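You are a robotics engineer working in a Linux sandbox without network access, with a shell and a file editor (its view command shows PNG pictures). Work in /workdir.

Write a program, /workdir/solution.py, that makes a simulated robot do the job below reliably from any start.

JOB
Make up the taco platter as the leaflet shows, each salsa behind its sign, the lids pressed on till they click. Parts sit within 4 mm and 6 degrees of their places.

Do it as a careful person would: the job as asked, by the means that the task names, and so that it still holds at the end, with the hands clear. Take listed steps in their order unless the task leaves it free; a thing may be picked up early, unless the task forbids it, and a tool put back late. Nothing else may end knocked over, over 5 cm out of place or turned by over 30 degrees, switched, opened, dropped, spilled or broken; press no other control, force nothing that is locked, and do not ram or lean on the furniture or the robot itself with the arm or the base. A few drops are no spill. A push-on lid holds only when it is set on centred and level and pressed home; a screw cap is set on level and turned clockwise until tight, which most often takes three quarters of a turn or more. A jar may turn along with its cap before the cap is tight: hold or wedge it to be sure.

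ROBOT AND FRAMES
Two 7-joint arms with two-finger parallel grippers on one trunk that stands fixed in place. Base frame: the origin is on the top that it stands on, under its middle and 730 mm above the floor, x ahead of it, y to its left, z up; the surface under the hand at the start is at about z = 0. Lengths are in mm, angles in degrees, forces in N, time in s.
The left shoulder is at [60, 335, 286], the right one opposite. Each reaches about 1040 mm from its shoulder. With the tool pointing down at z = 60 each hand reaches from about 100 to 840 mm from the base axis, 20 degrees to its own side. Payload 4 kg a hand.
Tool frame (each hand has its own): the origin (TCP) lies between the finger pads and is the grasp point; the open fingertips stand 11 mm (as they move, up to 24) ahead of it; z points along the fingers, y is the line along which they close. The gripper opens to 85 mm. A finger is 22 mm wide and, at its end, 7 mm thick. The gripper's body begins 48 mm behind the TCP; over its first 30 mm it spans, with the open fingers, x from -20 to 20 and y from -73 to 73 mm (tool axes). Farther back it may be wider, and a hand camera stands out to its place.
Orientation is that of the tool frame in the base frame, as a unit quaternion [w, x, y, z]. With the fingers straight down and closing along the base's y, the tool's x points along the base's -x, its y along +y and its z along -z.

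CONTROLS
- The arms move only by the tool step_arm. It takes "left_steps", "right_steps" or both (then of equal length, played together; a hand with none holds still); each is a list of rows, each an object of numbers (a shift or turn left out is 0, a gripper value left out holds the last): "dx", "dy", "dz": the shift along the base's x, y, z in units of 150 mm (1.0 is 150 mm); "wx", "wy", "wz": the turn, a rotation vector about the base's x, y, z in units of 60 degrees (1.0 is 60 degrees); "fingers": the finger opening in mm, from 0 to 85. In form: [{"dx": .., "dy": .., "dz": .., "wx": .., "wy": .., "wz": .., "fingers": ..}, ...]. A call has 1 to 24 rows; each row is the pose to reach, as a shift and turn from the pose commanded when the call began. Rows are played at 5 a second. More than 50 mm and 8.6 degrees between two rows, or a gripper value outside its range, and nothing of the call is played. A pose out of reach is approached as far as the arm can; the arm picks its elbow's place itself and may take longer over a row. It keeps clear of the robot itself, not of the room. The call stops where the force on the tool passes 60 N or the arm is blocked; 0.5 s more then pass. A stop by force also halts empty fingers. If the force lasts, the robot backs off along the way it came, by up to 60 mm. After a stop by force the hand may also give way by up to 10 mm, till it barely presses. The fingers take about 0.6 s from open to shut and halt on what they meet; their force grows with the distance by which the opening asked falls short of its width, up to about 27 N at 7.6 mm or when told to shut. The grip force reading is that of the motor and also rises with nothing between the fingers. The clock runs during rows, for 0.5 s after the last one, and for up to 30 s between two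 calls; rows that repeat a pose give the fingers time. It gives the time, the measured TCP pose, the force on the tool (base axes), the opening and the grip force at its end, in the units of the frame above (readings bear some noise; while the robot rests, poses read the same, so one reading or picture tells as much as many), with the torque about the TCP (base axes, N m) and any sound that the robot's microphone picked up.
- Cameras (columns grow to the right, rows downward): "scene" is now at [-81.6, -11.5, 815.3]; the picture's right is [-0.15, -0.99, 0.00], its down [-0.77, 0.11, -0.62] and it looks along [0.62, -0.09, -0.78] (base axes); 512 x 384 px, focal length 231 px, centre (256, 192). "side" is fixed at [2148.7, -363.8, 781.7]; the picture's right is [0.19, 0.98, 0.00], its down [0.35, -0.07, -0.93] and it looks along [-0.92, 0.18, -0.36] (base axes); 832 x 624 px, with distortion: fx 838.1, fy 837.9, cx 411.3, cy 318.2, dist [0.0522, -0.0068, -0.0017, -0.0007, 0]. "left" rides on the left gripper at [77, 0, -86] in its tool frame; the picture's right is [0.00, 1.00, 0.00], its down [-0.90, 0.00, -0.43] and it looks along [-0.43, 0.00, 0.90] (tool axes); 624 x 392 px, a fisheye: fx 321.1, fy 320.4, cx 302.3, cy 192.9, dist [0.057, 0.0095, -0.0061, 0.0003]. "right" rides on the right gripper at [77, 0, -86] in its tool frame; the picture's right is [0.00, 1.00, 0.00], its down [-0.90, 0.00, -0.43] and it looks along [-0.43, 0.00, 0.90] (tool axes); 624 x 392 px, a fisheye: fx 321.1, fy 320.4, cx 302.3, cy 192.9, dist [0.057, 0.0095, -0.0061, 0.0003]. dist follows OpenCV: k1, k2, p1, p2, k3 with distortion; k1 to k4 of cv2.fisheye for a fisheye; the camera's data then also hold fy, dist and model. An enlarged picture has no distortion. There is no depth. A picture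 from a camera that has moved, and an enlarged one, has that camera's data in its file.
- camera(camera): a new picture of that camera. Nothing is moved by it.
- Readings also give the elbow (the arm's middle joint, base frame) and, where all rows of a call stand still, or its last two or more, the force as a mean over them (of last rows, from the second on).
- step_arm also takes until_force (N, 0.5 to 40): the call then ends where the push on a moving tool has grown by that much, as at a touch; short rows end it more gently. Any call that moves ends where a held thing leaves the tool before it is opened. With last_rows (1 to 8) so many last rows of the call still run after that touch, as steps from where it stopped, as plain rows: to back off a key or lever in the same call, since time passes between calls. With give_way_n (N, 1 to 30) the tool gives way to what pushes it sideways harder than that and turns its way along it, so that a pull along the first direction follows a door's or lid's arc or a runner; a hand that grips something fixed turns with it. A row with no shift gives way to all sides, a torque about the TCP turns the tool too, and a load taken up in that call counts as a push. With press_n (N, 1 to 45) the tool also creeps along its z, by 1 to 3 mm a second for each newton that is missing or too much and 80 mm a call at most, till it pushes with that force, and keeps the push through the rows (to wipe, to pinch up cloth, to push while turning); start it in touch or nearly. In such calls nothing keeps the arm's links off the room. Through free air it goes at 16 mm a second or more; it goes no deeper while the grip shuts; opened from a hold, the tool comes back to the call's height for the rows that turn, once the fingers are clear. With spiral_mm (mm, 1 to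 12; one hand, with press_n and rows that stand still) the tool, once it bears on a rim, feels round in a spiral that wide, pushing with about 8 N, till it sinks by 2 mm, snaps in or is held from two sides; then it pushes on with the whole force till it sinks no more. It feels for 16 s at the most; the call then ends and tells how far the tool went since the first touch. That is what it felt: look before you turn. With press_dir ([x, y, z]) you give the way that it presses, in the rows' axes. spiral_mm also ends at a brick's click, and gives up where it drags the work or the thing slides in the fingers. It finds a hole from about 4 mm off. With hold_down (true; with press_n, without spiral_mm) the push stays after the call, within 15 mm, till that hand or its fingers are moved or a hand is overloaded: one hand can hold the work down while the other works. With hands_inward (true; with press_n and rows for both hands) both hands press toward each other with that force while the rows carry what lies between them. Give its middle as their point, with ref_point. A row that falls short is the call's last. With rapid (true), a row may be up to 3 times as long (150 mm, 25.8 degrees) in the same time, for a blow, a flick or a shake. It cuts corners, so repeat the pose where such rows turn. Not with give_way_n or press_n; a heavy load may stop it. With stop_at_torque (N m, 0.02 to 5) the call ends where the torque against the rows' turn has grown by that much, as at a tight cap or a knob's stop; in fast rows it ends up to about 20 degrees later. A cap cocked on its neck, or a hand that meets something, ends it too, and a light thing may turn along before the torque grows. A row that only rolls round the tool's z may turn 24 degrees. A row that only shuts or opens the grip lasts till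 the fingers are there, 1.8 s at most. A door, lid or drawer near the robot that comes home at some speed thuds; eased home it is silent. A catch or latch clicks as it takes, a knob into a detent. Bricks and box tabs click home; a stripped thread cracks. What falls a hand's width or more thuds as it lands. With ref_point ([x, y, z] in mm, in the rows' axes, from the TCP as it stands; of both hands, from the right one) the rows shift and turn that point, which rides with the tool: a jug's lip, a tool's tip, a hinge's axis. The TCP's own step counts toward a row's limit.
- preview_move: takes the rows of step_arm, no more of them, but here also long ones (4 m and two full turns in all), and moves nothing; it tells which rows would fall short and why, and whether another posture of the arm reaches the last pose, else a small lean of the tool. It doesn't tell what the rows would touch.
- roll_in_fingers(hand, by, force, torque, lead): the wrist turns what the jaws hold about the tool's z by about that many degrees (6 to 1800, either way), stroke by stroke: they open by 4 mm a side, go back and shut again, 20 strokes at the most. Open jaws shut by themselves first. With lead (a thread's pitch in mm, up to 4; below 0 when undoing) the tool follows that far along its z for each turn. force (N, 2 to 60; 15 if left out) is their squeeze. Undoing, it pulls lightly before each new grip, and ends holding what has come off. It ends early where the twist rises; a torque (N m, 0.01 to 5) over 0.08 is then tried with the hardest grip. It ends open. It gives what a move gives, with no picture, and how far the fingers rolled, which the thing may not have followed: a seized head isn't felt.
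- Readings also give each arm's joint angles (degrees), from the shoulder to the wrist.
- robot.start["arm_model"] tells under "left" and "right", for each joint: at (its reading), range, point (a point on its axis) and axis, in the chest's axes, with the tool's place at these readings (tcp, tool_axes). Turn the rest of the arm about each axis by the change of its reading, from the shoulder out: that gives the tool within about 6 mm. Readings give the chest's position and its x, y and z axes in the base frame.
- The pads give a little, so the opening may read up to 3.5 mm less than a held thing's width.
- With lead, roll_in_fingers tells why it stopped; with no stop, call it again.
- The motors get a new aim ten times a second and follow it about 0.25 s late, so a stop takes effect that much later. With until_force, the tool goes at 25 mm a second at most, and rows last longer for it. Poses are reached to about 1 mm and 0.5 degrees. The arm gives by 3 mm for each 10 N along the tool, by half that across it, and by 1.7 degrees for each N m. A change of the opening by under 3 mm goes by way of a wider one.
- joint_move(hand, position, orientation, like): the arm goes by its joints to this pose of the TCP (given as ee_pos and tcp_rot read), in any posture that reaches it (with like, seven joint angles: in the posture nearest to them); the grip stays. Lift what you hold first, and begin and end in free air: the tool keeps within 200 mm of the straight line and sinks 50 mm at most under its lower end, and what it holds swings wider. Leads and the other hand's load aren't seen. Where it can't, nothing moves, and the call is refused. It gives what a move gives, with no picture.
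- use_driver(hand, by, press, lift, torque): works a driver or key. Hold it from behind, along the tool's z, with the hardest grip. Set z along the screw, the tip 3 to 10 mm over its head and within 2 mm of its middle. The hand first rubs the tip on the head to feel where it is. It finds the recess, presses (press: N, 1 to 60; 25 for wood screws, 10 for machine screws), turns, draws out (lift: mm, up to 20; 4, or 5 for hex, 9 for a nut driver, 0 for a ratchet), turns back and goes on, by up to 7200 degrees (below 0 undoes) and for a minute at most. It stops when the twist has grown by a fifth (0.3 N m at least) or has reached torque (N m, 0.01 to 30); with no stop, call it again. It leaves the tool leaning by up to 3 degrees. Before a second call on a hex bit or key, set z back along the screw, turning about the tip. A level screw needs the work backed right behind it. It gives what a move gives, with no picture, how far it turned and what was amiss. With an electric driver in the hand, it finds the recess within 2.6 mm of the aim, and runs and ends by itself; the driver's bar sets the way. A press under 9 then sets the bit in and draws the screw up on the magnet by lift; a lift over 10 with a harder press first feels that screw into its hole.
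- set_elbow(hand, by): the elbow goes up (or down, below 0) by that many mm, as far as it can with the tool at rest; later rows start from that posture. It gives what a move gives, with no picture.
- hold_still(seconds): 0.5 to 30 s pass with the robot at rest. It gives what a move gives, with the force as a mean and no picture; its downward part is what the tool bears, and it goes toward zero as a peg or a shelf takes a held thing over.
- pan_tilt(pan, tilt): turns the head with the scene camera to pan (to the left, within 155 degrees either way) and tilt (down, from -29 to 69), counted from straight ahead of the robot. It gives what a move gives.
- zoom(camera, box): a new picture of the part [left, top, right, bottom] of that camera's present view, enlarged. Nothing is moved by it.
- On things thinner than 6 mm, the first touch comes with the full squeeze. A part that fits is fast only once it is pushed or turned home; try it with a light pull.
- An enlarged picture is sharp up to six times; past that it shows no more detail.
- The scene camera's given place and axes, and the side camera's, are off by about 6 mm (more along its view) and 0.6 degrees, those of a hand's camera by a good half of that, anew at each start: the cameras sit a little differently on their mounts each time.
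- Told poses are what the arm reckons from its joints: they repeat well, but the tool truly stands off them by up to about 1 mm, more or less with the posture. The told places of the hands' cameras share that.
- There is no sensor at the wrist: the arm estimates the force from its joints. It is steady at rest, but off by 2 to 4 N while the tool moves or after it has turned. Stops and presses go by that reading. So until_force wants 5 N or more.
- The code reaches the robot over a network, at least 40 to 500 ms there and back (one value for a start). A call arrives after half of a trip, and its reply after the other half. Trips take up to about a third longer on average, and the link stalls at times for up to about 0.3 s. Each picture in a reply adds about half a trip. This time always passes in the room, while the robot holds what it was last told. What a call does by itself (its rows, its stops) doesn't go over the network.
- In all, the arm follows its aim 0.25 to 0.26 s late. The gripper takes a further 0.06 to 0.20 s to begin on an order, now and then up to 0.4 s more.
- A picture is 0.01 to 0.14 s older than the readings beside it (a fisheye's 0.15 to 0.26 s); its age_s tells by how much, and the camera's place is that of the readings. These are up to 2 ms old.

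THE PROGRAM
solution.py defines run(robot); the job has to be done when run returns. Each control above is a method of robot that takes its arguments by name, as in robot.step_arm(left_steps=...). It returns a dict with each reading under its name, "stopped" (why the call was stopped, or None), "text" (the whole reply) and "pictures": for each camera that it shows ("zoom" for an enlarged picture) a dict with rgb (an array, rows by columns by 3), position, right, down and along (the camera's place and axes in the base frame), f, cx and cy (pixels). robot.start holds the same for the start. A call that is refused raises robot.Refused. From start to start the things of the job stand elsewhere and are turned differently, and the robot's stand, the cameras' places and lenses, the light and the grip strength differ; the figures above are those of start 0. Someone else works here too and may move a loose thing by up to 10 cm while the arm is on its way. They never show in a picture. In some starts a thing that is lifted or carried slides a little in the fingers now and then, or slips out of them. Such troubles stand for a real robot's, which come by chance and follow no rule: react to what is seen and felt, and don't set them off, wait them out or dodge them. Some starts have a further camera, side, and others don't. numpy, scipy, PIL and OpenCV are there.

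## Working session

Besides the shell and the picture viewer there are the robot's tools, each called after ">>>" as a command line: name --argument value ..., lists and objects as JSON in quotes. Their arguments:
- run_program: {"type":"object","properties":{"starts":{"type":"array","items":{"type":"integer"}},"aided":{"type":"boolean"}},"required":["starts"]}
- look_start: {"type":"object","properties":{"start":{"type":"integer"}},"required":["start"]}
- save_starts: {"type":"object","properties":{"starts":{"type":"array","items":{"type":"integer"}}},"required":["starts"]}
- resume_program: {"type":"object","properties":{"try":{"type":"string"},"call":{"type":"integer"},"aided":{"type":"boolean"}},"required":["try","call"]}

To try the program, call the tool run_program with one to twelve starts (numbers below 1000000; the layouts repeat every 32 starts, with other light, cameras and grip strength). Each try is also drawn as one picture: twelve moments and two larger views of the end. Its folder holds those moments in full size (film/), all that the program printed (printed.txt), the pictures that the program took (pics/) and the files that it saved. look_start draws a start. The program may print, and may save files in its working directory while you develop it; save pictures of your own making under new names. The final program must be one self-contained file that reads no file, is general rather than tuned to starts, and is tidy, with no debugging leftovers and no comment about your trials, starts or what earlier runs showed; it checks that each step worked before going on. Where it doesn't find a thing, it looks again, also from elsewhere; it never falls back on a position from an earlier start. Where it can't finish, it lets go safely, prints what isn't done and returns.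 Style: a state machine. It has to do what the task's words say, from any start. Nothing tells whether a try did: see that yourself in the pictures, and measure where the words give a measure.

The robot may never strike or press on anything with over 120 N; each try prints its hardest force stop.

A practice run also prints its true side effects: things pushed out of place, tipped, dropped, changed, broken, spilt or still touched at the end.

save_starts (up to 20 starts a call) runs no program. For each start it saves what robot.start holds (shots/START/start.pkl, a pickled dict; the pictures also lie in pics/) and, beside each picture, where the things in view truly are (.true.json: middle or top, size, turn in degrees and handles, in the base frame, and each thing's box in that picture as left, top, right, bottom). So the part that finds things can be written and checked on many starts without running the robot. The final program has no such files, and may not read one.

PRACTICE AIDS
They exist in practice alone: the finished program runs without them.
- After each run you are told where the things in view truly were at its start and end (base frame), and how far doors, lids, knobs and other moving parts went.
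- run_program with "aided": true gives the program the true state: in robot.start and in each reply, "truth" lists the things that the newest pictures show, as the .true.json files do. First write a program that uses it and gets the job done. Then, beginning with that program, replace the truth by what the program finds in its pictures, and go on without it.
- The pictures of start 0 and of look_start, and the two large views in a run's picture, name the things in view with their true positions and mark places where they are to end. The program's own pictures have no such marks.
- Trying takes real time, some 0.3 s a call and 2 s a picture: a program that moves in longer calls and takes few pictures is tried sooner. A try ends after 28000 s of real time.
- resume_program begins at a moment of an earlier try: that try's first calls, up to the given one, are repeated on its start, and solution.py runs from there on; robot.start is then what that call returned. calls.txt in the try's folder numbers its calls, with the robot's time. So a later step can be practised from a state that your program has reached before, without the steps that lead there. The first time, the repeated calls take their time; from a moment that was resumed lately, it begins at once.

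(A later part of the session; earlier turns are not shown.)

```bash
cd /workdir; cat src/a_geom.py src/b_vision.py
```

```text
import collections
import copy
import enum
import heapq
import itertools

import cv2
import numpy as np
from scipy.optimize import linear_sum_assignment
from scipy.spatial import ConvexHull
from scipy.spatial.transform import Rotation

X, Y, Z = np.eye(3)


# ---------------------------------------------------------------- rigid frames

def frame(position=(0, 0, 0), rotation=None):
    matrix = np.eye(4)
    matrix[:3, 3] = position
    if rotation is not None:
        matrix[:3, :3] = rotation
    return matrix


def turn(axis, degrees):
    return Rotation.from_rotvec(np.asarray(axis, float) * degrees, degrees=True).as_matrix()


def turn_between(a, b):
    """The smallest rotation that takes direction a to direction b."""
    return turn(unit(np.cross(unit(a), unit(b))), angle_between(a, b))


def nudge(six):
    """A frame from a shift in mm and a rotation vector in degrees."""
    return frame(six[:3], turn(six[3:6], 1.0))


def rotation_vector(rotation):
    return Rotation.from_matrix(rotation).as_rotvec(degrees=True)


def step_between(a, b):
    """The shift and the turn, along the base's axes, that take one frame to another."""
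    return np.r_[b[:3, 3] - a[:3, 3], rotation_vector(b[:3, :3] @ a[:3, :3].T)]


def stepped(matrix, step):
    return frame(matrix[:3, 3] + step[:3], turn(step[3:], 1.0) @ matrix[:3, :3])


def inverse(matrix):
    rotation = matrix[:3, :3].T
    return frame(-rotation @ matrix[:3, 3], rotation)


def carry(matrix, points):
    return np.asarray(points, float) @ matrix[:3, :3].T + matrix[:3, 3]


def shifted(matrix, shift):
    return frame(matrix[:3, 3] + shift, matrix[:3, :3])


def unit(vector):
    vector = np.asarray(vector, float)
    return vector / (np.linalg.norm(vector, axis=-1, keepdims=True) + 1e-12)


def azimuth(vector):
    return float(np.degrees(np.arctan2(vector[1], vector[0])))


def angle_between(a, b):
    return float(np.degrees(np.arccos(np.clip(unit(a) @ unit(b), -1, 1))))


def angle_apart(a, b):
    return float(np.linalg.norm(rotation_vector(a[:3, :3] @ b[:3, :3].T)))


def wrapped(degrees, period=360.0):
    return (degrees + period / 2) % period - period / 2


def spin(degrees):
    return frame(rotation=turn(Z, degrees))


def heading(degrees):
    return turn(Z, degrees) @ X


# ---------------------------------------------------------------- pictures and edge models

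class Shot:
    """One picture with its camera. `mount` corrects the camera's told place."""

    def __init__(self, picture, mount=None, gains=1.0):
        self.rgb = np.asarray(picture["rgb"], np.float32) * np.float32(gains)
        axes = np.column_stack([picture["right"], picture["down"], picture["along"]])
        self.told = frame(picture["position"], Rotation.from_matrix(axes).as_matrix())
        self.mount = np.eye(4) if mount is None else mount
        self.focal = np.array([picture["f"], picture.get("fy", picture["f"])], float)
        self.centre = np.array([picture["cx"], picture["cy"]], float) - 0.5
        self.fisheye = np.array(picture["dist"], float) if picture.get("model") == "fisheye" else None
        self.size = np.array(self.rgb.shape[1::-1])
        self.blinds = []
        self._blurred = {}

    @property
    def camera(self):
        return self.told @ self.mount

    def pixels(self, local):
        """Pixels of points given in the camera's own frame."""
        if self.fisheye is None:
            flat = local[..., :2] / np.maximum(local[..., 2:], 1.0)
        else:
            radius = np.hypot(local[..., 0], local[..., 1]) + 1e-9
            theta = np.arctan2(radius, local[..., 2])
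            theta = theta * np.polyval(np.r_[self.fisheye[::-1], 1.0], np.minimum(theta, 1.3) ** 2)
            flat = local[..., :2] * (theta / radius)[..., None]
        return flat * self.focal + self.centre

    def project(self, points):
        return self.pixels(carry(inverse(self.camera), points))

    def rays(self, pixels):
        flat = (np.asarray(pixels, float) - self.centre) / self.focal
        if self.fisheye is not None:
            bent = np.linalg.norm(flat, axis=-1, keepdims=True) + 1e-9
            theta = bent
            for _ in range(6):
                theta = bent / np.polyval(np.r_[self.fisheye[::-1], 1.0], theta ** 2)
            flat = flat * np.tan(theta) / bent
        local = np.concatenate([flat, np.ones_like(flat[..., :1])], -1)
        return unit(local) @ self.camera[:3, :3].T

    def on_level(self, pixels, height):
        rays, eye = self.rays(pixels), self.camera[:3, 3]
        return eye + rays * ((height - eye[2]) / np.minimum(rays[..., 2:], -1e-3))

    def holds(self, pixels, margin=3):
        return np.all((pixels >= margin) & (pixels <= self.size - 1 - margin), axis=-1)

    def sample(self, pixels, blur=0.0):
        blur = 0.0 if blur < 0.5 else 2.0 ** (round(2 * np.log2(blur)) / 2)
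        if blur not in self._blurred:
            self._blurred[blur] = cv2.GaussianBlur(self.rgb, (0, 0), blur) if blur else self.rgb
        grid = np.asarray(pixels, np.float32).reshape(len(pixels), -1, 2)
        colours = cv2.remap(self._blurred[blur], grid, None, cv2.INTER_LINEAR, borderMode=cv2.BORDER_REPLICATE)
        return colours.reshape(pixels.shape[:-1] + (3,))


def hidden_by(planes, eye, points, slack=0.3):
    """Which points lie behind a convex solid, given as outward planes, as seen from the eye."""
    at_eye = planes[:, :3] @ eye + planes[:, 3] + slack
    slope = (points - eye) @ planes[:, :3].T
    crossing = -at_eye / np.where(np.abs(slope) < 1e-9, 1e-9, slope)
    enter = np.where(slope < 0, crossing, 0.0).max(axis=1)
    leave = np.where(slope >= 0, crossing, 1.0).min(axis=1)
    return enter < leave


def hull_planes(points):
    return np.unique(ConvexHull(points).equations.round(5), axis=0)


class Outline:
    """Points on the edges of a rigid thing, each with the two faces that meet there.

    A `tint` is a colour weighting that is greater on the `inward` side of the edge; without one any
    contrast counts. A `smooth` edge shows only where it is part of the silhouette. An edge can be
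    counted on only while the line of sight is at least `faint` degrees off the thing's z.
    """
    FIELDS = ("point", "along", "face_a", "face_b", "inward", "tint", "smooth", "faint")

    def __init__(self):
        for name in self.FIELDS:
            setattr(self, name, np.zeros((0, 3)))
        self.solids, self.patches, self.origin = [], [], np.eye(4)

    def add(self, point, along, face_a=Z, face_b=None, inward=0.0, tint=0.0, smooth=0.0, faint=0.0):
        face_b = face_a if face_b is None else face_b
        for name, value in zip(self.FIELDS, (point, unit(along), face_a, face_b, inward, tint, smooth, faint)):
            setattr(self, name, np.vstack([getattr(self, name), np.broadcast_to(value, np.shape(point))]))

    def line(self, start, end, count, *faces, **looks):
        start, end = np.array(start, float), np.array(end, float)
        steps = (np.arange(count)[:, None] + 0.75) / (count + 0.5)
        self.add(start + steps * (end - start), end - start, *faces, **looks)

    def circle(self, centre, radius, count, face=Z, wall=None, inward=(-1, 0), **looks):
        """A level circle; `wall`, the normal of the second face at it, and `inward` are (radial, upward)."""
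        out = spokes(count)
        wall = None if wall is None else wall[0] * out + wall[1] * Z
        self.add(centre + radius * out, np.cross(Z, out), face, wall, inward[0] * out + inward[1] * Z, **looks)

    def lathe(self, profile, centre=(0, 0, 0), sides=48, **looks):
        """The silhouette of a body of revolution; the profile runs upward as (radius, height)."""
        out, half = spokes(sides), 180.0 / sides
        for (r0, z0), (r1, z1) in zip(profile, profile[1:]):
            normal = unit((z1 - z0) * out - (r1 - r0) * Z)
            self.add(centre + (r0 + r1) / 2 * out + (z0 + z1) / 2 * Z, (r1 - r0) * out + (z1 - z0) * Z,
                     normal @ turn(Z, half), normal @ turn(Z, -half), inward=-normal, smooth=1.0, **looks)

    def solid(self, corners):
        self.solids.append(hull_planes(np.array(corners, float)))

    def patch(self, points, face, colour):
        """Points of a face that should show in the named colour; a face of zero shows from all sides."""
        self.patches.append((np.array(points, float), np.array(face, float), colour))

    def coloured(self, eye):
        """The points of each patch that face an eye given in the thing's own frame, with their colour."""
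        return [(points[unit(eye - points) @ face >= 0.15 * face.any()], colour) for points, face, colour in self.patches]

    def move(self, matrix):
        self.point, self.origin = carry(matrix, self.point), matrix
        for name in ("along", "face_a", "face_b", "inward"):
            setattr(self, name, getattr(self, name) @ matrix[:3, :3].T)
        self.solids = [planes @ inverse(matrix) for planes in self.solids]
        self.patches = [(carry(matrix, points), matrix[:3, :3] @ face, colour) for points, face, colour in self.patches]

    def squashed(self, factor):
        """The same outline, narrower along y."""
        shape = copy.copy(self)
        shape.point = self.point * (1, factor, 1)
        return shape

    def distinct(self, eye, index):
        return abs(unit(eye - self.origin[:3, 3]) @ self.origin[:3, 2]) <= np.cos(np.radians(self.faint[index, 0]))

    def showing(self, eye):
        """Indices of the edge points that face an eye given in the thing's own frame."""
        sight = unit(eye - self.point)
        a, b = np.sum(sight * self.face_a, 1), np.sum(sight * self.face_b, 1)
        shown = np.where(self.smooth[:, 0] > 0, a * b < 0, np.maximum(a, b) > 0.08)
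        shown &= np.abs(np.sum(sight * self.along, 1)) < 0.96
        index = np.flatnonzero(shown)
        for planes in self.solids:
            index = index[~hidden_by(planes, eye, self.point[index])]
        return index


def spokes(count):
    angles = (np.arange(count) + 0.5) * 2 * np.pi / count
    return np.column_stack([np.cos(angles), np.sin(angles), np.zeros(count)])


def find_edges(shot, outline, pose, reach):
    """Looks across each visible edge point, `reach` mm either way, for the edge in the picture.

    Returns the points' indices, the pixels found, the normals scaled from pixels to mm, and the
    contrast at each.
    """
    camera = shot.camera
    index = outline.showing(carry(inverse(pose), camera[:3, 3]))
    world = carry(pose, outline.point[index])
    keep = unblocked(shot, world)
    index, world = index[keep], world[keep]
    if len(index) == 0:
        return index, np.zeros((0, 2)), np.zeros((0, 2)), np.zeros(0)
    rotation = pose[:3, :3].T
    pixels = shot.project(world)
    tangent = unit(shot.project(world + 0.1 * outline.along[index] @ rotation) - pixels)
    normal = tangent @ np.array([[0, 1.0], [-1.0, 0]])
    inward = shot.project(world + 0.1 * outline.inward[index] @ rotation) - pixels
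    normal *= np.where(np.sum(inward * normal, 1) < 0, -1.0, 1.0)[:, None]
    across = unit(np.cross(world - camera[:3, 3], outline.along[index] @ rotation))
    scale = np.abs(np.sum((shot.project(world + 0.1 * across) - pixels) * normal, 1)) * 10 + 1e-3
    step = max(0.7, reach * np.median(scale) / 12)
    offsets = np.arange(-15, 16) * step
    grid = (pixels[:, None, None] + offsets[:, None, None] * normal[:, None, None]
            + np.arange(-2, 3)[:, None] * max(step, 1.3) * tangent[:, None, None])
    profile = shot.sample(grid, max(0.6 * step, 0.7)).mean(axis=2)
    lag = 2 if step < 1.0 else 1
    slope = (profile[:, 2 + lag:29 + lag] - profile[:, 2 - lag:29 - lag]) * (3.0 / (2 * lag * min(step, 1.5)))
    tint = outline.tint[index]
    contrast = np.where(np.any(tint != 0, axis=1)[:, None], np.einsum("nlc,nc->nl", slope, tint),
                        np.linalg.norm(slope, axis=2) / np.sqrt(3))
    middle = contrast[:, 1:-1]
    peak = (middle >= contrast[:, :-2]) & (middle > contrast[:, 2:]) & (middle > 0)
    distance = offsets[3:-3] / np.maximum(reach * scale, 2.5)[:, None]
    merit = np.sqrt(np.maximum(middle, 0)) * peak * np.exp(-distance ** 2)
    best = np.argmax(merit, axis=1) + 1
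    rows = np.arange(len(index))
    before, at, after = (contrast[rows, best + k] for k in (-1, 0, 1))
    fraction = np.clip(0.5 * (after - before) / np.maximum(2 * at - before - after, 1e-6), -0.5, 0.5)
    found = pixels + normal * (offsets[best + 2] + fraction * step)[:, None]
    return index, found, normal / scale[:, None], np.where(merit.max(axis=1) > 0, at, 0.0)


def unblocked(shot, points):
    """Which points of the room are inside the picture and not behind anything known."""
    free = shot.holds(shot.project(points), 5)
    for planes in shot.blinds:
        free &= ~hidden_by(planes, shot.camera[:3, 3], points)
    return free


def fit(outline, shots, start, spread, reaches, axes=np.eye(3), mount_spread=None):
    """Refines a pose until the outline lies on the pictures' edges.

    `spread` is how far it may stray from `start`: three shifts and three turns along `axes`. With a
    `mount_spread` the camera mount that the shots share is refined as well.
    """
    sigma = np.array(list(spread) + list(mount_spread or ()), float)
    first_mount = shots[0].mount.copy()

    def pose_of(values):
        return frame(start[:3, 3] + axes @ values[:3], turn(axes @ values[3:6], 1.0) @ start[:3, :3])

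    def mount_of(values):
        return first_mount @ nudge(values[6:])

    def gaps(values, matches):
        pose, mount = pose_of(values), mount_of(values) if mount_spread else None
        parts = []
        for shot, (index, found, normal, _) in zip(shots, matches):
            camera = shot.camera if mount is None else shot.told @ mount
            parts.append(np.sum((shot.pixels(carry(inverse(camera) @ pose, outline.point[index])) - found) * normal, 1))
        return np.concatenate(parts)

    values = np.zeros(len(sigma))
    for reach in reaches:
        matches = [find_edges(shot, outline, pose_of(values), reach) for shot in shots]
        contrast = np.concatenate([match[3] for match in matches])
        if len(contrast) < 8:
            break
        gap = gaps(values, matches)
        slopes = np.column_stack([(gaps(values + 0.02 * unit_step, matches) - gap) / 0.02
                                  for unit_step in np.eye(len(sigma))])
        cut = max(0.3, 0.4 * reach)
        change = np.zeros(len(sigma))
        for round_ in range(7):
            wide = cut * (2.0 if round_ < 2 else 1.0)
            weight = contrast ** 2 / (contrast ** 2 + 64) / (1 + ((gap + slopes @ change) / wide) ** 2) ** 2
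            weight /= (2 * cut) ** 2
            change = -np.linalg.solve(slopes.T @ (slopes * weight[:, None]) + np.diag(sigma ** -2),
                                      slopes.T @ (weight * gap) + values / sigma ** 2)
        values = values + change
        if mount_spread:
            shots[0].mount[:] = mount_of(values)
    return pose_of(values)


def edge_support(outline, shots, pose):
    """The share of the visible edge points that lie on an edge in the pictures, and their number.

    Edges of each direction weigh about the same, so that one long line does not make a match.
    """
    hits, weights = [], []
    for shot in shots:
        matches = find_edges(shot, outline, pose, 1.5)
        sure = outline.distinct(carry(inverse(pose), shot.camera[:3, 3]), matches[0])
        index, found, normal, contrast = (part[sure] for part in matches)
        gap = np.abs(np.sum((shot.project(carry(pose, outline.point[index])) - found) * normal, 1))
        tolerance = np.maximum(0.6, 1.1 * np.linalg.norm(normal, axis=1))
        hits.extend(np.exp(-(gap / tolerance) ** 4) * contrast ** 2 / (contrast ** 2 + 36))
        weights.extend(1 / (8 + ((unit(normal) @ unit(normal).T) ** 8).sum(1)))
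    return (float(np.average(hits, weights=weights)) if hits else 0.0), len(hits)


# Each colour as boxes of hue (degrees), saturation and value, with the mat's grey at 0.5.
COLOURS = {
    "red": [((-25, 13), (0.25, 1), (0.1, 3)), ((-25, 10), (0.14, 1), (0.7, 3))],
    "orange": [((17, 42), (0.6, 1), (0.3, 3)), ((15, 34), (0.2, 1), (0.8, 3))],
    "green": [((77, 130), (0.25, 1), (0.1, 3)), ((77, 130), (0.15, 1), (0.65, 3))],
    "white": [((-180, 180), (0, 0.22), (0.58, 3))],
    "glare": [((-180, 180), (0, 0.2), (0.8, 3))],
    "pale": [((-180, 180), (0, 0.3), (0.25, 3))],
    "black": [((-180, 180), (0, 0.3), (0, 0.42))],
    "wood": [((10, 32), (0.2, 0.8), (0.2, 0.85))],
    "lime": [((56, 77), (0.25, 0.75), (0.35, 3))],
    "shell": [((28, 60), (0.14, 0.6), (0.25, 3))],
    "filling": [((-20, 125), (0.25, 1), (0, 3))],
}


def has_colour(rgb, name):
    hsv = cv2.cvtColor(np.float32(rgb).reshape(1, -1, 3) / 255, cv2.COLOR_RGB2HSV)[0]
    hsv[:, 0] = wrapped(hsv[:, 0])
    inside = [np.all((hsv >= low) & (hsv <= high), axis=1) for low, high in np.array(COLOURS[name]).transpose(0, 2, 1)]
    return np.any(inside, axis=0).reshape(np.shape(rgb)[:-1])


def colour_support(outline, shots, pose):
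    """The share of the visible patch points that have their colour, glare counting little; 1 where none shows."""
    hits, weights = [], []
    for shot in shots:
        for points, colour in outline.coloured(carry(inverse(pose), shot.camera[:3, 3])):
            world = carry(pose, points)
            world = world[unblocked(shot, world)] if len(world) else world
            if len(world):
                rgb = shot.sample(shot.project(world), 1.0)
                hit = has_colour(rgb, colour)
                hits.extend(hit)
                weights.extend(np.where(~hit & has_colour(rgb, "glare"), 0.15, 1.0))
    return float(np.average(hits, weights=weights)) if hits else 1.0


class Plan:
    """A picture redrawn from straight above on a level, for searching it with an outline."""
    CELL = 3
    BINS = 16

    def __init__(self, shot, centre, half, level):
        self.shot, self.low, self.level, self.eye = shot, centre[:2] - half, level, shot.camera[:3, 3]
        self.cells = np.ceil(np.full(2, 2.0) * half / self.CELL).astype(int)
        x, y = np.meshgrid(*(self.low[k] + np.arange(self.cells[k] * self.CELL) - 1 for k in (0, 1)), indexing="ij")
        pixels = shot.project(np.stack([x, y, np.full_like(x, level)], -1))
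        fineness = shot.focal[0] / (self.eye[2] - level)
        self.rgb = cv2.GaussianBlur(shot.sample(pixels, 0.4 * fineness), (0, 0), 0.8)
        self.seen = shot.holds(pixels)
        self._strength, self._maps = {}, {}

    def strength(self, tint):
        """For each direction of an edge's normal, how clearly each cell holds such an edge."""
        if tint not in self._strength:
            grey = self.rgb @ np.float32(tint if any(tint) else (1 / 3, 1 / 3, 1 / 3))
            gx, gy = (cv2.Sobel(grey, cv2.CV_32F, k, 1 - k) / 8 for k in (0, 1))
            size = np.hypot(gx, gy) + 1e-6
            weight = self.seen * size / (size + 3.0)
            maps = []
            for direction in spokes(self.BINS) @ turn(Z, 180 / self.BINS):
                match = (gx * np.float32(direction[0]) + gy * np.float32(direction[1])) / size
                maps.append(self.pooled(cv2.pow(np.maximum(match, 0) if any(tint) else np.abs(match), 8) * weight))
            maps = np.array(maps)
            self._strength[tint] = maps - 0.6 * np.roll(maps, self.BINS // 4, axis=0)
        return self._strength[tint]

    def pooled(self, fine):
        return cv2.resize(cv2.dilate(np.float32(fine), np.ones((4, 4), np.uint8)), tuple(self.cells[::-1]),
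                          interpolation=cv2.INTER_AREA)

    def evidence(self, cue, point, pad):
        """For each cell, how well a cue shows at a point offset from it: a colour's name, or (tint, direction)."""
        rise = 8 * round(point[2] / 8)
        if cue in COLOURS and cue not in self._maps:
            self._maps[cue] = self.pooled(has_colour(self.rgb, cue) & self.seen)
        if (cue, rise, pad) not in self._maps:
            flat = self._maps[cue] if cue in COLOURS else self.strength(cue[0])[cue[1]]
            scale = (self.eye[2] - self.level) / (self.eye[2] - self.level - rise)
            nadir = ((self.eye[:2] - self.low) / self.CELL)[::-1]
            warp = np.column_stack([scale * np.eye(2), nadir * (1 - scale) - pad * scale])
            self._maps[cue, rise, pad] = cv2.warpAffine(flat, warp, tuple(self.cells[::-1] + 2 * pad),
                                                        flags=cv2.INTER_LINEAR | cv2.WARP_INVERSE_MAP)
        i, j = np.round(point[:2] / self.CELL).astype(int) + pad
        return self._maps[cue, rise, pad][i:i + self.cells[0], j:j + self.cells[1]]

    def search(self, outline, attitudes, apart):
        """Yields (score, shot, pose) for the likeliest places of an outline in attitudes that rest on z = 0."""
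        pad = int(np.linalg.norm(outline.point, axis=1).max() / self.CELL) + 12
        best = np.full(self.cells, -1.0, np.float32)
        choice = np.zeros(self.cells, int)
        for number, attitude in enumerate(attitudes):
            eye = carry(inverse(attitude), 2000 * Z)
            index = outline.showing(eye)
            index = index[outline.distinct(eye, index)]
            index = index[np.linspace(0, len(index) - 1, min(len(index), 110)).astype(int)]
            normals = np.cross(Z, outline.along[index] @ attitude[:3, :3].T)
            normals[np.sum(normals * (outline.inward[index] @ attitude[:3, :3].T), 1) < 0] *= -1
            bins = np.round(np.arctan2(normals[:, 1], normals[:, 0]) * self.BINS / (2 * np.pi)).astype(int) % self.BINS
            edges = list(zip(zip(map(tuple, outline.tint[index]), bins), carry(attitude, outline.point[index])))
            colours = [(colour, point) for points, colour in outline.coloured(eye) for point in carry(attitude, points)]
            total = sum(self.evidence(cue, point, pad) for cue, point in edges) / len(edges)
            if colours:
                total *= 0.2 + 0.8 * sum(self.evidence(cue, point, pad) for cue, point in colours) / len(colours)
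            choice[total > best] = number
            best = np.maximum(best, total)
        least = max(0.06, 0.3 * best.max())
        while best.max() > least:
            cell = np.array(np.unravel_index(np.argmax(best), best.shape))
            place = np.r_[self.low + cell * self.CELL, self.level]
            yield best.max(), self.shot, shifted(attitudes[choice[tuple(cell)]], place)
            cv2.circle(best, (int(cell[1]), int(cell[0])), int(apart / self.CELL), -1.0, -1)
```

```bash
cd /workdir; cat src/c_parts.py src/d_arm.py
```

```text
# ---------------------------------------------------------------- the parts of the kit

MAT_TOP, BOARD_TOP = 12.0, 28.0
SALSAS = ("red", "green", "orange", "white")
STATIONS = (-111.0, -37.0, 37.0, 111.0)
RACK_AT, RAIL_AT = (-48.0, -42.0), (52.0, 0.0)
RACK_PINS, RAIL_PINS, PIN_HEIGHT = 113.0, 150.0, 16.0
VALLEYS = (-66.5, 0.0, 66.5)
RINGS = ((-80.0, 128.0), (-18.0, 128.0))
SLOT_X, SLOT_HEIGHT = 99.0, 11.0
LID_SEAT = 33.0

BRIGHT, DARK = np.full(3, 1 / 3), np.full(3, -1 / 3)
TINTS = {"red": (1, -0.6, -0.4), "green": (0, 1, -1), "orange": (0.8, 0, -0.8), "white": BRIGHT}


def box_corners(x, y, z):
    return np.array([[a, b, c] for a in x for b in y for c in z], float)


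def drum_corners(profile, centre=(0, 0, 0)):
    return np.vstack([spokes(16) * radius * 1.01 + height * Z + centre for radius, height in profile])


def disc_points(radius, height):
    return np.vstack([spokes(12) * radius, spokes(6) * radius / 2]) + height * Z


def board_outline():
    """The origin is the middle of the board's top; x runs toward the sign slots."""
    shape = Outline()
    steel, wood = (-0.5, 0, 1), (1, 0, -1)
    for x, y in RINGS:
        shape.circle((x, y, 7), 25.0, 36, tint=steel)
        shape.circle((x, y, 7), 20.2, 36, inward=(1, 0), tint=steel)
    for (x, y), half in ((RACK_AT, RACK_PINS), (RAIL_AT, RAIL_PINS)):
        for side in (-1, 1):
            shape.circle((x, y + side * half, PIN_HEIGHT), 2.46, 20, tint=Z)
    for side in (-1, 1):
        shape.line((side * 109.6, -165, -2.2), (side * 109.6, 165, -2.2), 30, 0.2 * Z - side * X, inward=-side * X, tint=wood)
        shape.line((-105, side * 169.6, -2.2), (105, side * 169.6, -2.2), 24, 0.2 * Z - side * Y, inward=-side * Y, tint=wood)
        for y in STATIONS:
            x = SLOT_X + side * 2.27
            shape.line((x, y - 25, SLOT_HEIGHT), (x, y + 25, SLOT_HEIGHT), 12, inward=side * X, tint=X)
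            x = SLOT_X + side * 6.13
            shape.line((x, y - 25, SLOT_HEIGHT), (x, y + 25, SLOT_HEIGHT), 8, side * X, inward=-side * X, tint=X)
            end = y + side * 26.3
            shape.line((SLOT_X - 1.8, end, SLOT_HEIGHT), (SLOT_X + 1.8, end, SLOT_HEIGHT), 4, inward=side * Y, tint=X)
    for y in STATIONS:
        shape.solid(box_corners((SLOT_X - 6, SLOT_X + 6), (y - 30, y + 30), (0, SLOT_HEIGHT - 0.5)))
    return shape


def leaflet_outline():
    """The origin is the middle of the card's lower edge; x is the way that it faces, z runs up it."""
    shape = Outline()
    for side in (-1, 1):
        shape.line((0, side * 210, 5), (0, side * 210, 290), 24, X, inward=-side * Y, tint=BRIGHT)
    shape.line((0, -205, 0), (0, 205, 0), 36, X, inward=Z, tint=BRIGHT)
    (y0, y1), (z0, z1) = PLAN_VIEW
    for y, side in ((y0, 1), (y1, -1)):
        shape.line((0, y, z0), (0, y, z1), 12, X, inward=side * Y, tint=DARK)
    for z, side in ((z0, 1), (z1, -1)):
        shape.line((0, y0, z), (0, y1, z), 16, X, inward=side * Z, tint=DARK)
    return shape


# The leaflet's drawing "from above": its extent in y and z, and the middles of its four cups.
PLAN_VIEW = ((47.0, 153.5), (11.5, 80.0))
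DRAWN_CUPS = [(0.0, 100.2 + 0.313 * y, 29.5) for y in STATIONS]
LEAFLET_LEAN = 30.0


class Kind:
    """What all things of one kind share. The origin is the middle of the underside.

    They are gripped along their y, `width` across, with the pads about one of `grip_at` and the
    fingertips down to `floor`; `squeeze` is how much less than that width the fingers are asked for.
    A turn by `period` about their own axis leaves them looking the same.
    """
    name, colour, round, soft, period = "", None, False, True, 180.0
    width, grip_at, floor, squeeze = 0.0, (), 0.0, 10.0
    most_lean, least_support = 30.0, 0.45

    def __init__(self):
        self.outline = Outline()
        self.hulls = self.build(self.outline)
        self.planes = [hull_planes(hull) for hull in self.hulls]
        self.corners = np.vstack(self.hulls)
        self.middle = (self.corners.min(0) + self.corners.max(0)) / 2
        self.radius = float(np.linalg.norm(self.corners - self.middle, axis=1).max())
        self.height = float(self.corners[:, 2].max())
        self.title = f"{self.colour} {self.name}" if self.colour else self.name

    def build(self, shape):
        """Fills in the outline and returns the corners of the convex pieces."""
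        raise NotImplementedError

    def gripped(self, opening):
        """The outline between fingers at an opening."""
        return self.outline.squashed(min(1.0, opening / self.width) if self.soft else 1.0)

    def tilts(self):
        """The ways in which it may rest, apart from turns about the vertical."""
        return [np.eye(3)]

    def spins(self):
        return np.arange(0, 360, 15 if self.round else self.period)

    def turned_like(self, pose, other):
        """Of the poses that look the same, the one nearest to another."""
        relative = inverse(pose) @ other
        angle = azimuth((turn_between(relative[:3, 2], Z) @ relative[:3, :3])[:, 0])
        return pose @ spin(angle if self.round else self.period * np.round(angle / self.period))

    def attitudes(self, tilt, step=None):
        """Its poses all round the vertical when it rests at the origin with a tilt."""
        upright = tilt[2, 2] > 0.999
        step = step or (15.0 if self.round else min(6.0, np.degrees(6.0 / self.radius)))
        found = []
        for yaw in [0.0] if upright and self.round else np.arange(0, 180 if upright else 360, step):
            rotation = turn(Z, yaw) @ tilt
            middle = rotation @ self.middle
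            found.append(frame((-middle[0], -middle[1], -(self.corners @ rotation[2]).min()), rotation))
        return found


class Rack(Kind):
    name, width, grip_at, floor = "rack", 34.0, ((0, -33.2, 18), (0, 33.2, 18)), 8.0
    soft, most_lean, least_support = False, 18.0, 0.35

    def build(self, shape):
        hulls = [box_corners((-40, 40), (-123, 123), (0, 3))]
        for side in (-1, 1):
            shape.line((side * 39.8, -123, 2.8), (side * 39.8, 123, 2.8), 40, Z, side * X)
            shape.line((-40, side * 123, 2.8), (40, side * 123, 2.8), 14, Z, side * Y)
            shape.circle((0, side * RACK_PINS, 2.8), 5.0, 20, inward=(1, 0), tint=BRIGHT)
            for tops, feet in (((21.7, 44.6), (14.5, 52.0)), ((88.4, 102.1), (80.8, 102.6))):
                section = [(side * y, z) for ys, z in ((tops, 30.6), (feet, 2.8)) for y in ys]
                hulls.append(np.array([(x, y, z) for x in (-39.2, 39.2) for y, z in section]))
                shape.solid(hulls[-1])
                for top, foot, way in zip(tops, feet, (-side, side)):
                    flank = unit((0, way * 28, abs(top - foot)))
                    shape.line((-39, side * top, 30.6), (39, side * top, 30.6), 10, Z, flank)
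                    shape.line((-39, side * foot, 2.8), (39, side * foot, 2.8), 10, flank)
                    for end in (-1, 1):
                        shape.line((end * 39.2, side * top, 30.6), (end * 39.2, side * foot, 2.8), 3, end * X, flank)
                for end in (-1, 1):
                    shape.line((end * 39.2, side * tops[0], 30.6), (end * 39.2, side * tops[1], 30.6), 4, Z, end * X)
                shape.patch([(x, side * np.mean(tops), 31) for x in (-25, 0, 25)], Z, "pale")
        return hulls


class Rail(Kind):
    name, width, grip_at, floor = "rail", 26.0, ((0, 0, 10),), 3.0
    soft, most_lean = False, 22.0

    def build(self, shape):
        for side in (-1, 1):
            shape.line((side * 29.9, -162, 14.2), (side * 29.9, 162, 14.2), 44, Z, inward=-side * X, tint=DARK)
            shape.line((-30, side * 162, 14.2), (30, side * 162, 14.2), 12, Z, inward=-side * Y, tint=DARK)
            shape.line((side * 29.9, -162, 0), (side * 29.9, 162, 0), 44, side * X, inward=Z, tint=DARK)
            shape.circle((0, side * RAIL_PINS, 14.2), 4.65, 16, inward=(1, 0), tint=BRIGHT)
            shape.patch([(x, side * y, 14) for x in (-20, 20) for y in (0, 74, 140)], Z, "black")
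        for y in STATIONS:
            shape.circle((0, y, 14.2), 24.6, 32)
        return [box_corners((-30, 30), (-162, 162), (0, 14))]


class Taco(Kind):
    name, width, grip_at, floor, squeeze = "taco", 44.0, ((0, 0, 47),), 33.0, 6.0
    most_lean, least_support = 20.0, 0.4

    def build(self, shape):
        angles = np.radians(np.linspace(10, 170, 36))
        x, z = 59.6 * np.cos(angles), 4.1 + 47.1 * np.sin(angles) ** 1.21
        half, rim = 11.4 + 0.21 * z, unit(np.column_stack([x / 60, 0 * x, z / 45 + 0.3]))
        hull = [box_corners((-61.5, 61.5), (-11.4, 11.4), (0,))]
        for side in (-1, 1):
            wall = unit((0, side, -0.21))
            outer, inner = (np.column_stack([x, side * (half - inset), z]) for inset in (0, 2.1))
            shape.add(outer, np.gradient(outer, axis=0), rim, wall, inward=-side * Y - 0.5 * rim, tint=(0.5, 0.5, 0))
            shape.add(inner, np.gradient(inner, axis=0), rim, inward=side * Y, tint=(0.5, 0.5, 0))
            shape.line((side * 61.8, -9, 2.3), (side * 61.8, 9, 2.3), 6, unit((side, 0, 0.6)), inward=-side * X, tint=(0.5, 0.5, 0))
            shape.line((-58, side * 11.6, 1), (58, side * 11.6, 1), 20, unit((0, side, -0.5)), inward=Z, tint=(1, 0, -1))
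            shape.patch(outer[6:-6:3] - side * Y, Z, "shell")
            shape.patch([(a, side * (11.4 + 0.21 * c), c) for a in (-30, -15, 0, 15, 30) for c in (15, 24, 33)], wall, "shell")
            hull.append(outer[::5])
        shape.solid([(0.85 * a, side * (8 + 0.18 * c), 0.85 * c) for a, c in zip(x[::5], z[::5]) for side in (-1, 1)])
        shape.patch([(a, b, 38) for a in (-30, -15, 0, 15, 30) for b in (-5, 5)], Z, "filling")
        return [np.vstack(hull + [[(0, -22, 51), (0, 22, 51)]])]

    def tilts(self):
        return [np.eye(3), turn(X, 78)]


class Lime(Kind):
    name, round, width, grip_at, floor = "lime", True, 46.0, ((0, 0, 21),), 10.0
    most_lean = 30.0

    def build(self, shape):
        shape.circle((0, 0, 24.2), 21.5, 40, tint=(0.5, 0, 0.5))
        shape.circle((0, 0, 24.2), 18.8, 40, inward=(1, 0), tint=Z)
        shape.circle((0, 0, 24.0), 22.95, 40, Z, tint=(0, 1, -1))
        shape.patch(disc_points(14, 24), Z, "lime")
        return [drum_corners([(6, 0), (17, 7), (22, 16), (23, 24)])]

    def tilts(self):
        return [np.eye(3), turn(X, 38)]


class Cup(Kind):
    name, round, width, grip_at, floor = "cup", True, 54.0, ((0, 0, 39),), 23.0
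    most_lean, least_support = 48.0, 0.4

    def __init__(self, colour):
        self.colour = colour
        super().__init__()

    def build(self, shape):
        tint = TINTS[self.colour]
        shape.circle((0, 0, 32.5), 25.7, 64, Z, (1, -0.6), (-1, -0.5), tint=tint)
        shape.circle((0, 0, 42.1), 26.5, 32, Z, (1, 0), faint=90)
        shape.circle((0, 0, 0), 21.8, 28, 0 * Z, (1, -0.1), (-1, 1), tint=tint, faint=50)
        shape.lathe([(21.8 + z / 8, z) for z in range(0, 33, 4)], tint=tint, faint=50)
        shape.patch(disc_points(19, 32.5), Z, self.colour)
        for out in spokes(12):
            shape.patch([23 * out + 10 * Z, 24 * out + 22 * Z], out - 0.8 * Z, self.colour)
        return [drum_corners([(22, 0), (27, 42)])]

    def tilts(self):
        return [np.eye(3), turn(X, 83)]


class Lid(Kind):
    name, round, width, grip_at, floor = "lid", True, 58.0, ((0, 0, 10),), 1.5
    most_lean, least_support = 36.0, 0.55

    def build(self, shape):
        shape.circle((0, 0, 11.8), 24.9, 48, inward=(1, 0), tint=BRIGHT)
        shape.circle((0, 0, 11.4), 29.0, 48, tint=BRIGHT)
        shape.patch(spokes(20) * 26.7 + 11.8 * Z, Z, "white")
        return [drum_corners([(29, 0), (29, 12)])]


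class Sign(Kind):
    name, width, grip_at, floor = "sign", 50.0, ((0, 0, 35),), 21.0
    most_lean = 42.0

    def __init__(self, colour):
        self.colour = colour
        super().__init__()

    def build(self, shape):
        """The outline leaves out the foot, which a holder or a slot hides."""
        tint = TINTS[self.colour]
        for side in (-1, 1):
            x, face = side * 1.5, side * X
            shape.line((x, -25, 44), (x, 25, 44), 20, Z, face, inward=-face - 0.5 * Z, tint=tint)
            for end in (-1, 1):
                shape.line((x, end * 25, 16), (x, end * 25, 44), 10, face, end * Y, inward=-end * Y, tint=tint)
            shape.line((-1.5, side * 25, 44), (1.5, side * 25, 44), 4, inward=-side * Y, tint=tint)
        shape.patch([(0, y, z) for y in range(-20, 21, 8) for z in (39, 43.5)], 0 * Z, self.colour)
        return [box_corners((-1.5, 1.5), (-25, 25), (0, 44))]

    def gripped(self, opening):
        shape = copy.copy(self.outline)
        for side in (-1, 1):
            shape.line((side * 1.5, -25, 0), (side * 1.5, 25, 0), 20, side * X, inward=Z, tint=TINTS[self.colour])
        return shape


class Fallen(Kind):
    """A thing on its side, as it is gripped from above to be moved. `own` is its proper frame in this one."""
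    period, most_lean = 360.0, 20.0

    def __init__(self, proper, own, rest, width, grip_at, floor):
        self.proper, self.own, self.rest, self.width, self.grip_at, self.floor = proper, own, rest, width, grip_at, floor
        for name in ("name", "colour", "soft", "squeeze", "least_support"):
            setattr(self, name, getattr(proper, name))
        super().__init__()

    def build(self, shape):
        hulls = self.proper.build(shape)
        shape.move(self.own)
        return [carry(self.own, hull) for hull in hulls]

    def tilts(self):
        return [self.rest]


BOARD, LEAFLET = board_outline(), leaflet_outline()
RACK, RAIL, TACO, LIME, LID = Rack(), Rail(), Taco(), Lime(), Lid()
CUPS = {colour: Cup(colour) for colour in SALSAS}
SIGNS = {colour: Sign(colour) for colour in SALSAS}
FALLEN = {TACO: Fallen(TACO, frame((0, 25.5, 22), turn(X, 90)), turn(X, -12), 51.0, ((0, 0, 36),), 19.0)}
FALLEN.update({cup: Fallen(cup, frame((-21, 0, 27), turn(Y, 90)), turn(Y, -7), 52.0, ((0, 0, 31),), 15.0) for cup in CUPS.values()})


# ---------------------------------------------------------------- arms and hand cameras

UPPER_ARM, FOREARM, WRIST_TO_TCP = 420.8, 314.4, 309.5
DOWN = np.diag([1.0, -1.0, -1.0])
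ROW_UNITS = np.array([150.0] * 3 + [60.0] * 3)


class Setback(Exception):
    """A step did not go as planned; the robot is safe and may try again."""


def tip_depth(opening):
    """How far the fingertips stand ahead of the TCP at an opening."""
    return 11.0 + np.sqrt(57.5 ** 2 - (opening / 2 - 5.5) ** 2) - 44.0


def aimed(yaw, lean=0.0):
    """The tool pointing down with its camera toward `yaw`, its fingers leaning that way by `lean`."""
    return turn(Z, yaw) @ turn(Y, -lean) @ DOWN


def lean_and_yaw(rotation):
    """Splits a tool's rotation into a lean (a rotation vector in the yawed frame) and a yaw."""
    lean = turn_between(-Z, rotation[:, 2])
    yaw = azimuth(lean.T @ rotation[:, 0])
    return rotation_vector(lean) @ turn(Z, yaw), yaw


def gripper_hulls(opening, margin):
    """The corners of the gripper's convex pieces in the tool frame; sections list (y, z, half of x)."""
    tip, y = tip_depth(opening), opening / 2
    pad = [(y, tip, 11), (y + 7.5, tip, 11), (y + 14, tip - 20, 11), (y + 15, tip - 38, 14), (y, tip - 38, 11)]
    inner = [(y + 2, tip - 38, 19), (y + 16, tip - 36, 19), (20, -68, 19), (6, -68, 19)]
    outer = [(y + 12, tip - 38, 14), (y + 30, tip - 47, 14), (71, -66, 14), (40, -70, 14)]
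    palm = [(0, -50, 20), (30, -58, 20), (45, -75, 30), (0, -66, 36), (0, -75, 36)]
    hulls = [np.array([(end * half, side * a, b) for a, b, half in section for end in (-1, 1)])
             for side in (-1, 1) for section in (pad, inner, outer, palm)]
    return [hull + margin * np.sign(hull - hull.mean(0)) for hull in hulls]


def gripper_balls(opening):
    """Balls (x, y, z, radius) in the tool frame that stand for the fingers, hand, camera and wrist."""
    tip = tip_depth(opening)
    section = [(1, 1, 1), (6.5, 1, 1), (4, 9, 4), (5, 16, 4), (9, 24, 5), (9, 33, 6), (22, 50, 8)]
    balls = [(x * (11 - radius + 4 * (back > 30)), side * (opening / 2 + y), tip - back, radius)
             for y, back, radius in section for x in (-1, 0, 1) for side in (-1, 1)]
    balls += [(0, y, z, 20) for y in (-53, -20, 20, 53) for z in (-68, -90)]
    balls += [(0, 0, z, 46) for z in (-112, -150, -190, -230, -270, -310)]
    balls += [(x, y, -104, 20) for x in (50, 82) for y in (-28, 0, 28)]
    return np.array(balls, float)


class Rig:
    """The robot with its latest readings, and the sounds heard since they were last cleared."""

    def __init__(self, robot):
        self.robot = robot
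        self.readings, self.sounds = dict(robot.start), ""
        self.hands = {side: Hand(self, side) for side in ("left", "right")}

    def call(self, control, **arguments):
        try:
            reply = getattr(self.robot, control)(**arguments)
        except self.robot.Refused as refusal:
            raise Setback(f"{control} was refused: {refusal}") from refusal
        self.readings.update(reply)
        self.sounds += str(reply.get("heard") or "")
        return reply


class Hand:
    """One arm with its gripper and its camera."""

    def __init__(self, rig, side):
        self.rig, self.side = rig, side
        self.outward = 1.0 if side == "left" else -1.0
        start = rig.robot.start
        self.shoulder = np.array(start["chest position"]) + start["arm_model"][side]["point"][1]
        self.lens = Shot(start["pictures"][side])
        self.camera_in_tool = inverse(self.tool) @ self.lens.told
        self.mount = np.eye(4)
        self.gains = np.ones(3)
        self.aim = self.tool

    def reading(self, name):
        return self.rig.readings[f"{self.side}_{name}"]

    @property
    def tool(self):
        w, x, y, z = self.reading("tcp_rot")
        return frame(self.reading("ee_pos"), Rotation.from_quat([x, y, z, w]).as_matrix())

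    @property
    def opening(self):
        return float(self.reading("width"))

    @property
    def force(self):
        return np.array(self.reading("wrist_force"), float)

    # -- posture

    def joints_at(self, tool):
        """The elbow and the wrist for a tool pose, with the elbow as high as it goes."""
        wrist = tool[:3, 3] - WRIST_TO_TCP * tool[:3, 2]
        line = wrist - self.shoulder
        span = np.clip(np.linalg.norm(line), 120.0, UPPER_ARM + FOREARM - 0.1)
        along = (UPPER_ARM ** 2 - FOREARM ** 2 + span ** 2) / (2 * span)
        up = unit(Z - unit(line) * unit(line)[2])
        return self.shoulder + unit(line) * along + up * np.sqrt(max(UPPER_ARM ** 2 - along ** 2, 0)), wrist

    def bearing(self, tool):
        return azimuth(tool[:3, 3] - WRIST_TO_TCP * tool[:3, 2] - self.shoulder)

    def twist(self, tool):
        """The tool's yaw from the way that the arm points; the last joint ends near 180 either way."""
        return wrapped(lean_and_yaw(tool[:3, :3])[1] - self.bearing(tool))

    def strain(self, tool):
        """Zero for an easy posture, above 1 for one that the arm cannot be trusted to take."""
        elbow, wrist = self.joints_at(tool)
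        span = np.linalg.norm(wrist - self.shoulder)
        bend = angle_between(wrist - elbow, tool[:3, 2])
        across = -self.outward * (0.4 * tool[1, 3] + 0.6 * wrist[1])
        return max(0.0, (span - 672) / 42, (335 - span) / 62, (bend - 98) / 14, (abs(self.twist(tool)) - 125) / 43,
                   (across - 140) / 70)

    def arm_balls(self, tool):
        elbow, wrist = self.joints_at(tool)
        links = [np.linspace(self.shoulder, elbow, 5)[2:], np.linspace(elbow, wrist, 7)[1:]]
        return np.column_stack([np.vstack(links), np.full(9, 58.0)])

    def lift_elbow(self):
        if self.joints_at(self.tool)[0][2] - self.reading("elbow")[2] > 22:
            self.rig.call("set_elbow", hand=self.side, by=150)
            self.aim = self.tool

    # -- moving

    def between(self, start, goal, pace=40.0, swing=7.5, twist=None):
        """Poses from after `start` to `goal`; the yaw goes the way round that the last joint allows."""
        (lean_a, yaw_a), (lean_b, yaw_b) = lean_and_yaw(start[:3, :3]), lean_and_yaw(goal[:3, :3])
        twist = self.twist(start) if twist is None else twist
        yaw = self.twist(goal) - twist + wrapped(self.bearing(goal) - self.bearing(start))
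        if abs(wrapped(yaw_b - yaw_a)) < 6:
            yaw = wrapped(yaw_b - yaw_a)
        shift = goal[:3, 3] - start[:3, 3]
        count = int(max(np.linalg.norm(shift) / pace, (abs(yaw) + np.linalg.norm(lean_b - lean_a)) / swing)) + 1
        return [frame(start[:3, 3] + t * shift, turn(Z, yaw_a + t * yaw) @ turn(lean_a + t * (lean_b - lean_a), 1.0) @ DOWN)
                for t in np.arange(1, count + 1) / count]

    def through(self, waypoints, pace=40.0):
        """Poses from where the tool is, through the waypoints."""
        poses = [self.tool]
        joint = -self.outward * self.reading("joint angles")[6]
        twist = joint + wrapped(self.twist(self.tool) - joint)
        for goal in waypoints:
            start = poses[-1]
            poses += [start] * (len(poses) > 1) + self.between(start, goal, pace, twist=twist)
            same_yaw = abs(wrapped(self.twist(goal) - twist)) < 6
            twist = twist + wrapped(self.twist(goal) - twist) if same_yaw else self.twist(goal)
        return poses[1:]

    def play(self, poses, fingers=None, rest=1, **options):
        """Plays poses as rows; returns the last reply, which tells of any stop.

        Rows count from the commanded pose, which `aim` follows. The arm settles up to 1 mm off
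        that pose by chance, so the measured pose only draws `aim` a little toward itself.
        """
        poses = list(poses) + [poses[-1]] * rest
        while poses:
            batch, poses = poses[:22], poses[22:]
            rows = [dict(zip(("dx", "dy", "dz", "wx", "wy", "wz"), map(float, step_between(self.aim, pose) / ROW_UNITS)))
                    for pose in batch]
            if fingers is not None:
                rows = [dict(row, fingers=float(np.clip(fingers, 0, 85))) for row in rows]
            reply = self.rig.call("step_arm", **{f"{self.side}_steps": rows}, **options)
            miss = step_between(batch[-1], self.tool)
            if reply["stopped"] or np.abs(miss).max() > 6:
                self.aim = self.tool
                break
            self.aim = stepped(batch[-1], 0.3 * miss)
        return reply

    def run(self, poses, fingers=None):
        stopped = self.play(poses, fingers)["stopped"]
        if stopped:
            raise Setback(f"the {self.side} arm was stopped ({stopped})")
        self.confirm(poses[-1])

    def move(self, *waypoints, fingers=None, pace=40.0):
        self.run(self.through(waypoints, pace), fingers)

    def confirm(self, goal):
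        if np.abs(step_between(goal, self.tool)).max() > 6:
            raise Setback(f"the {self.side} arm fell short")

    def trim(self, goal, within=0.5):
        """Repeats a move until the tool has settled close to the pose."""
        for _ in range(3):
            miss = step_between(goal, self.tool)
            if np.abs(miss[:2]).max() < within and abs(miss[2]) < 1.5 * within and np.abs(miss[3:]).max() < 0.6 * within:
                break
            self.move(goal)

    def feel(self, force, *legs):
        """Goes gently by (pose, pace) legs; returns whether something was met on the way."""
        poses = [self.tool]
        for goal, pace in legs:
            poses += self.between(poses[-1], goal, pace)
        met = self.play(poses[1:], until_force=force)["stopped"]
        if not met:
            self.confirm(poses[-1])
        return bool(met)

    def set_fingers(self, opening):
        return self.play([self.aim], opening, rest=0)

    # -- seeing

    def viewpoint(self, target, distance, yaw, lean=0.0, above=9.0):
        """The tool pose from which the camera sees a point `above` degrees over the picture's middle."""
        rotation = aimed(yaw, lean)
        sight = self.camera_in_tool[:3, :3] @ turn(X, above) @ Z
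        return frame(target - rotation @ (self.camera_in_tool[:3, 3] + distance * sight), rotation)

    def look(self, points=None):
        """A picture: enlarged to hold the points, or the camera's whole view."""
        if points is None:
            picture = self.rig.call("camera", camera=self.side)["pictures"][self.side]
        else:
            pixels = self.lens.pixels(carry(inverse(self.tool @ self.camera_in_tool @ self.mount), points))
            low = np.clip(pixels.min(0) - 3, 0, self.lens.size - 40)
            high = np.clip(pixels.max(0) + 3, low + 40, self.lens.size)
            picture = self.rig.call("zoom", camera=self.side, box=[int(v) for v in np.r_[low, high]])["pictures"]["zoom"]
        shot = Shot(picture, self.mount, self.gains)
        shot.tool = self.tool
        shot.blinds = [hull_planes(carry(self.tool, hull)) for hull in gripper_hulls(self.opening, 1.2)]
        return shot
```

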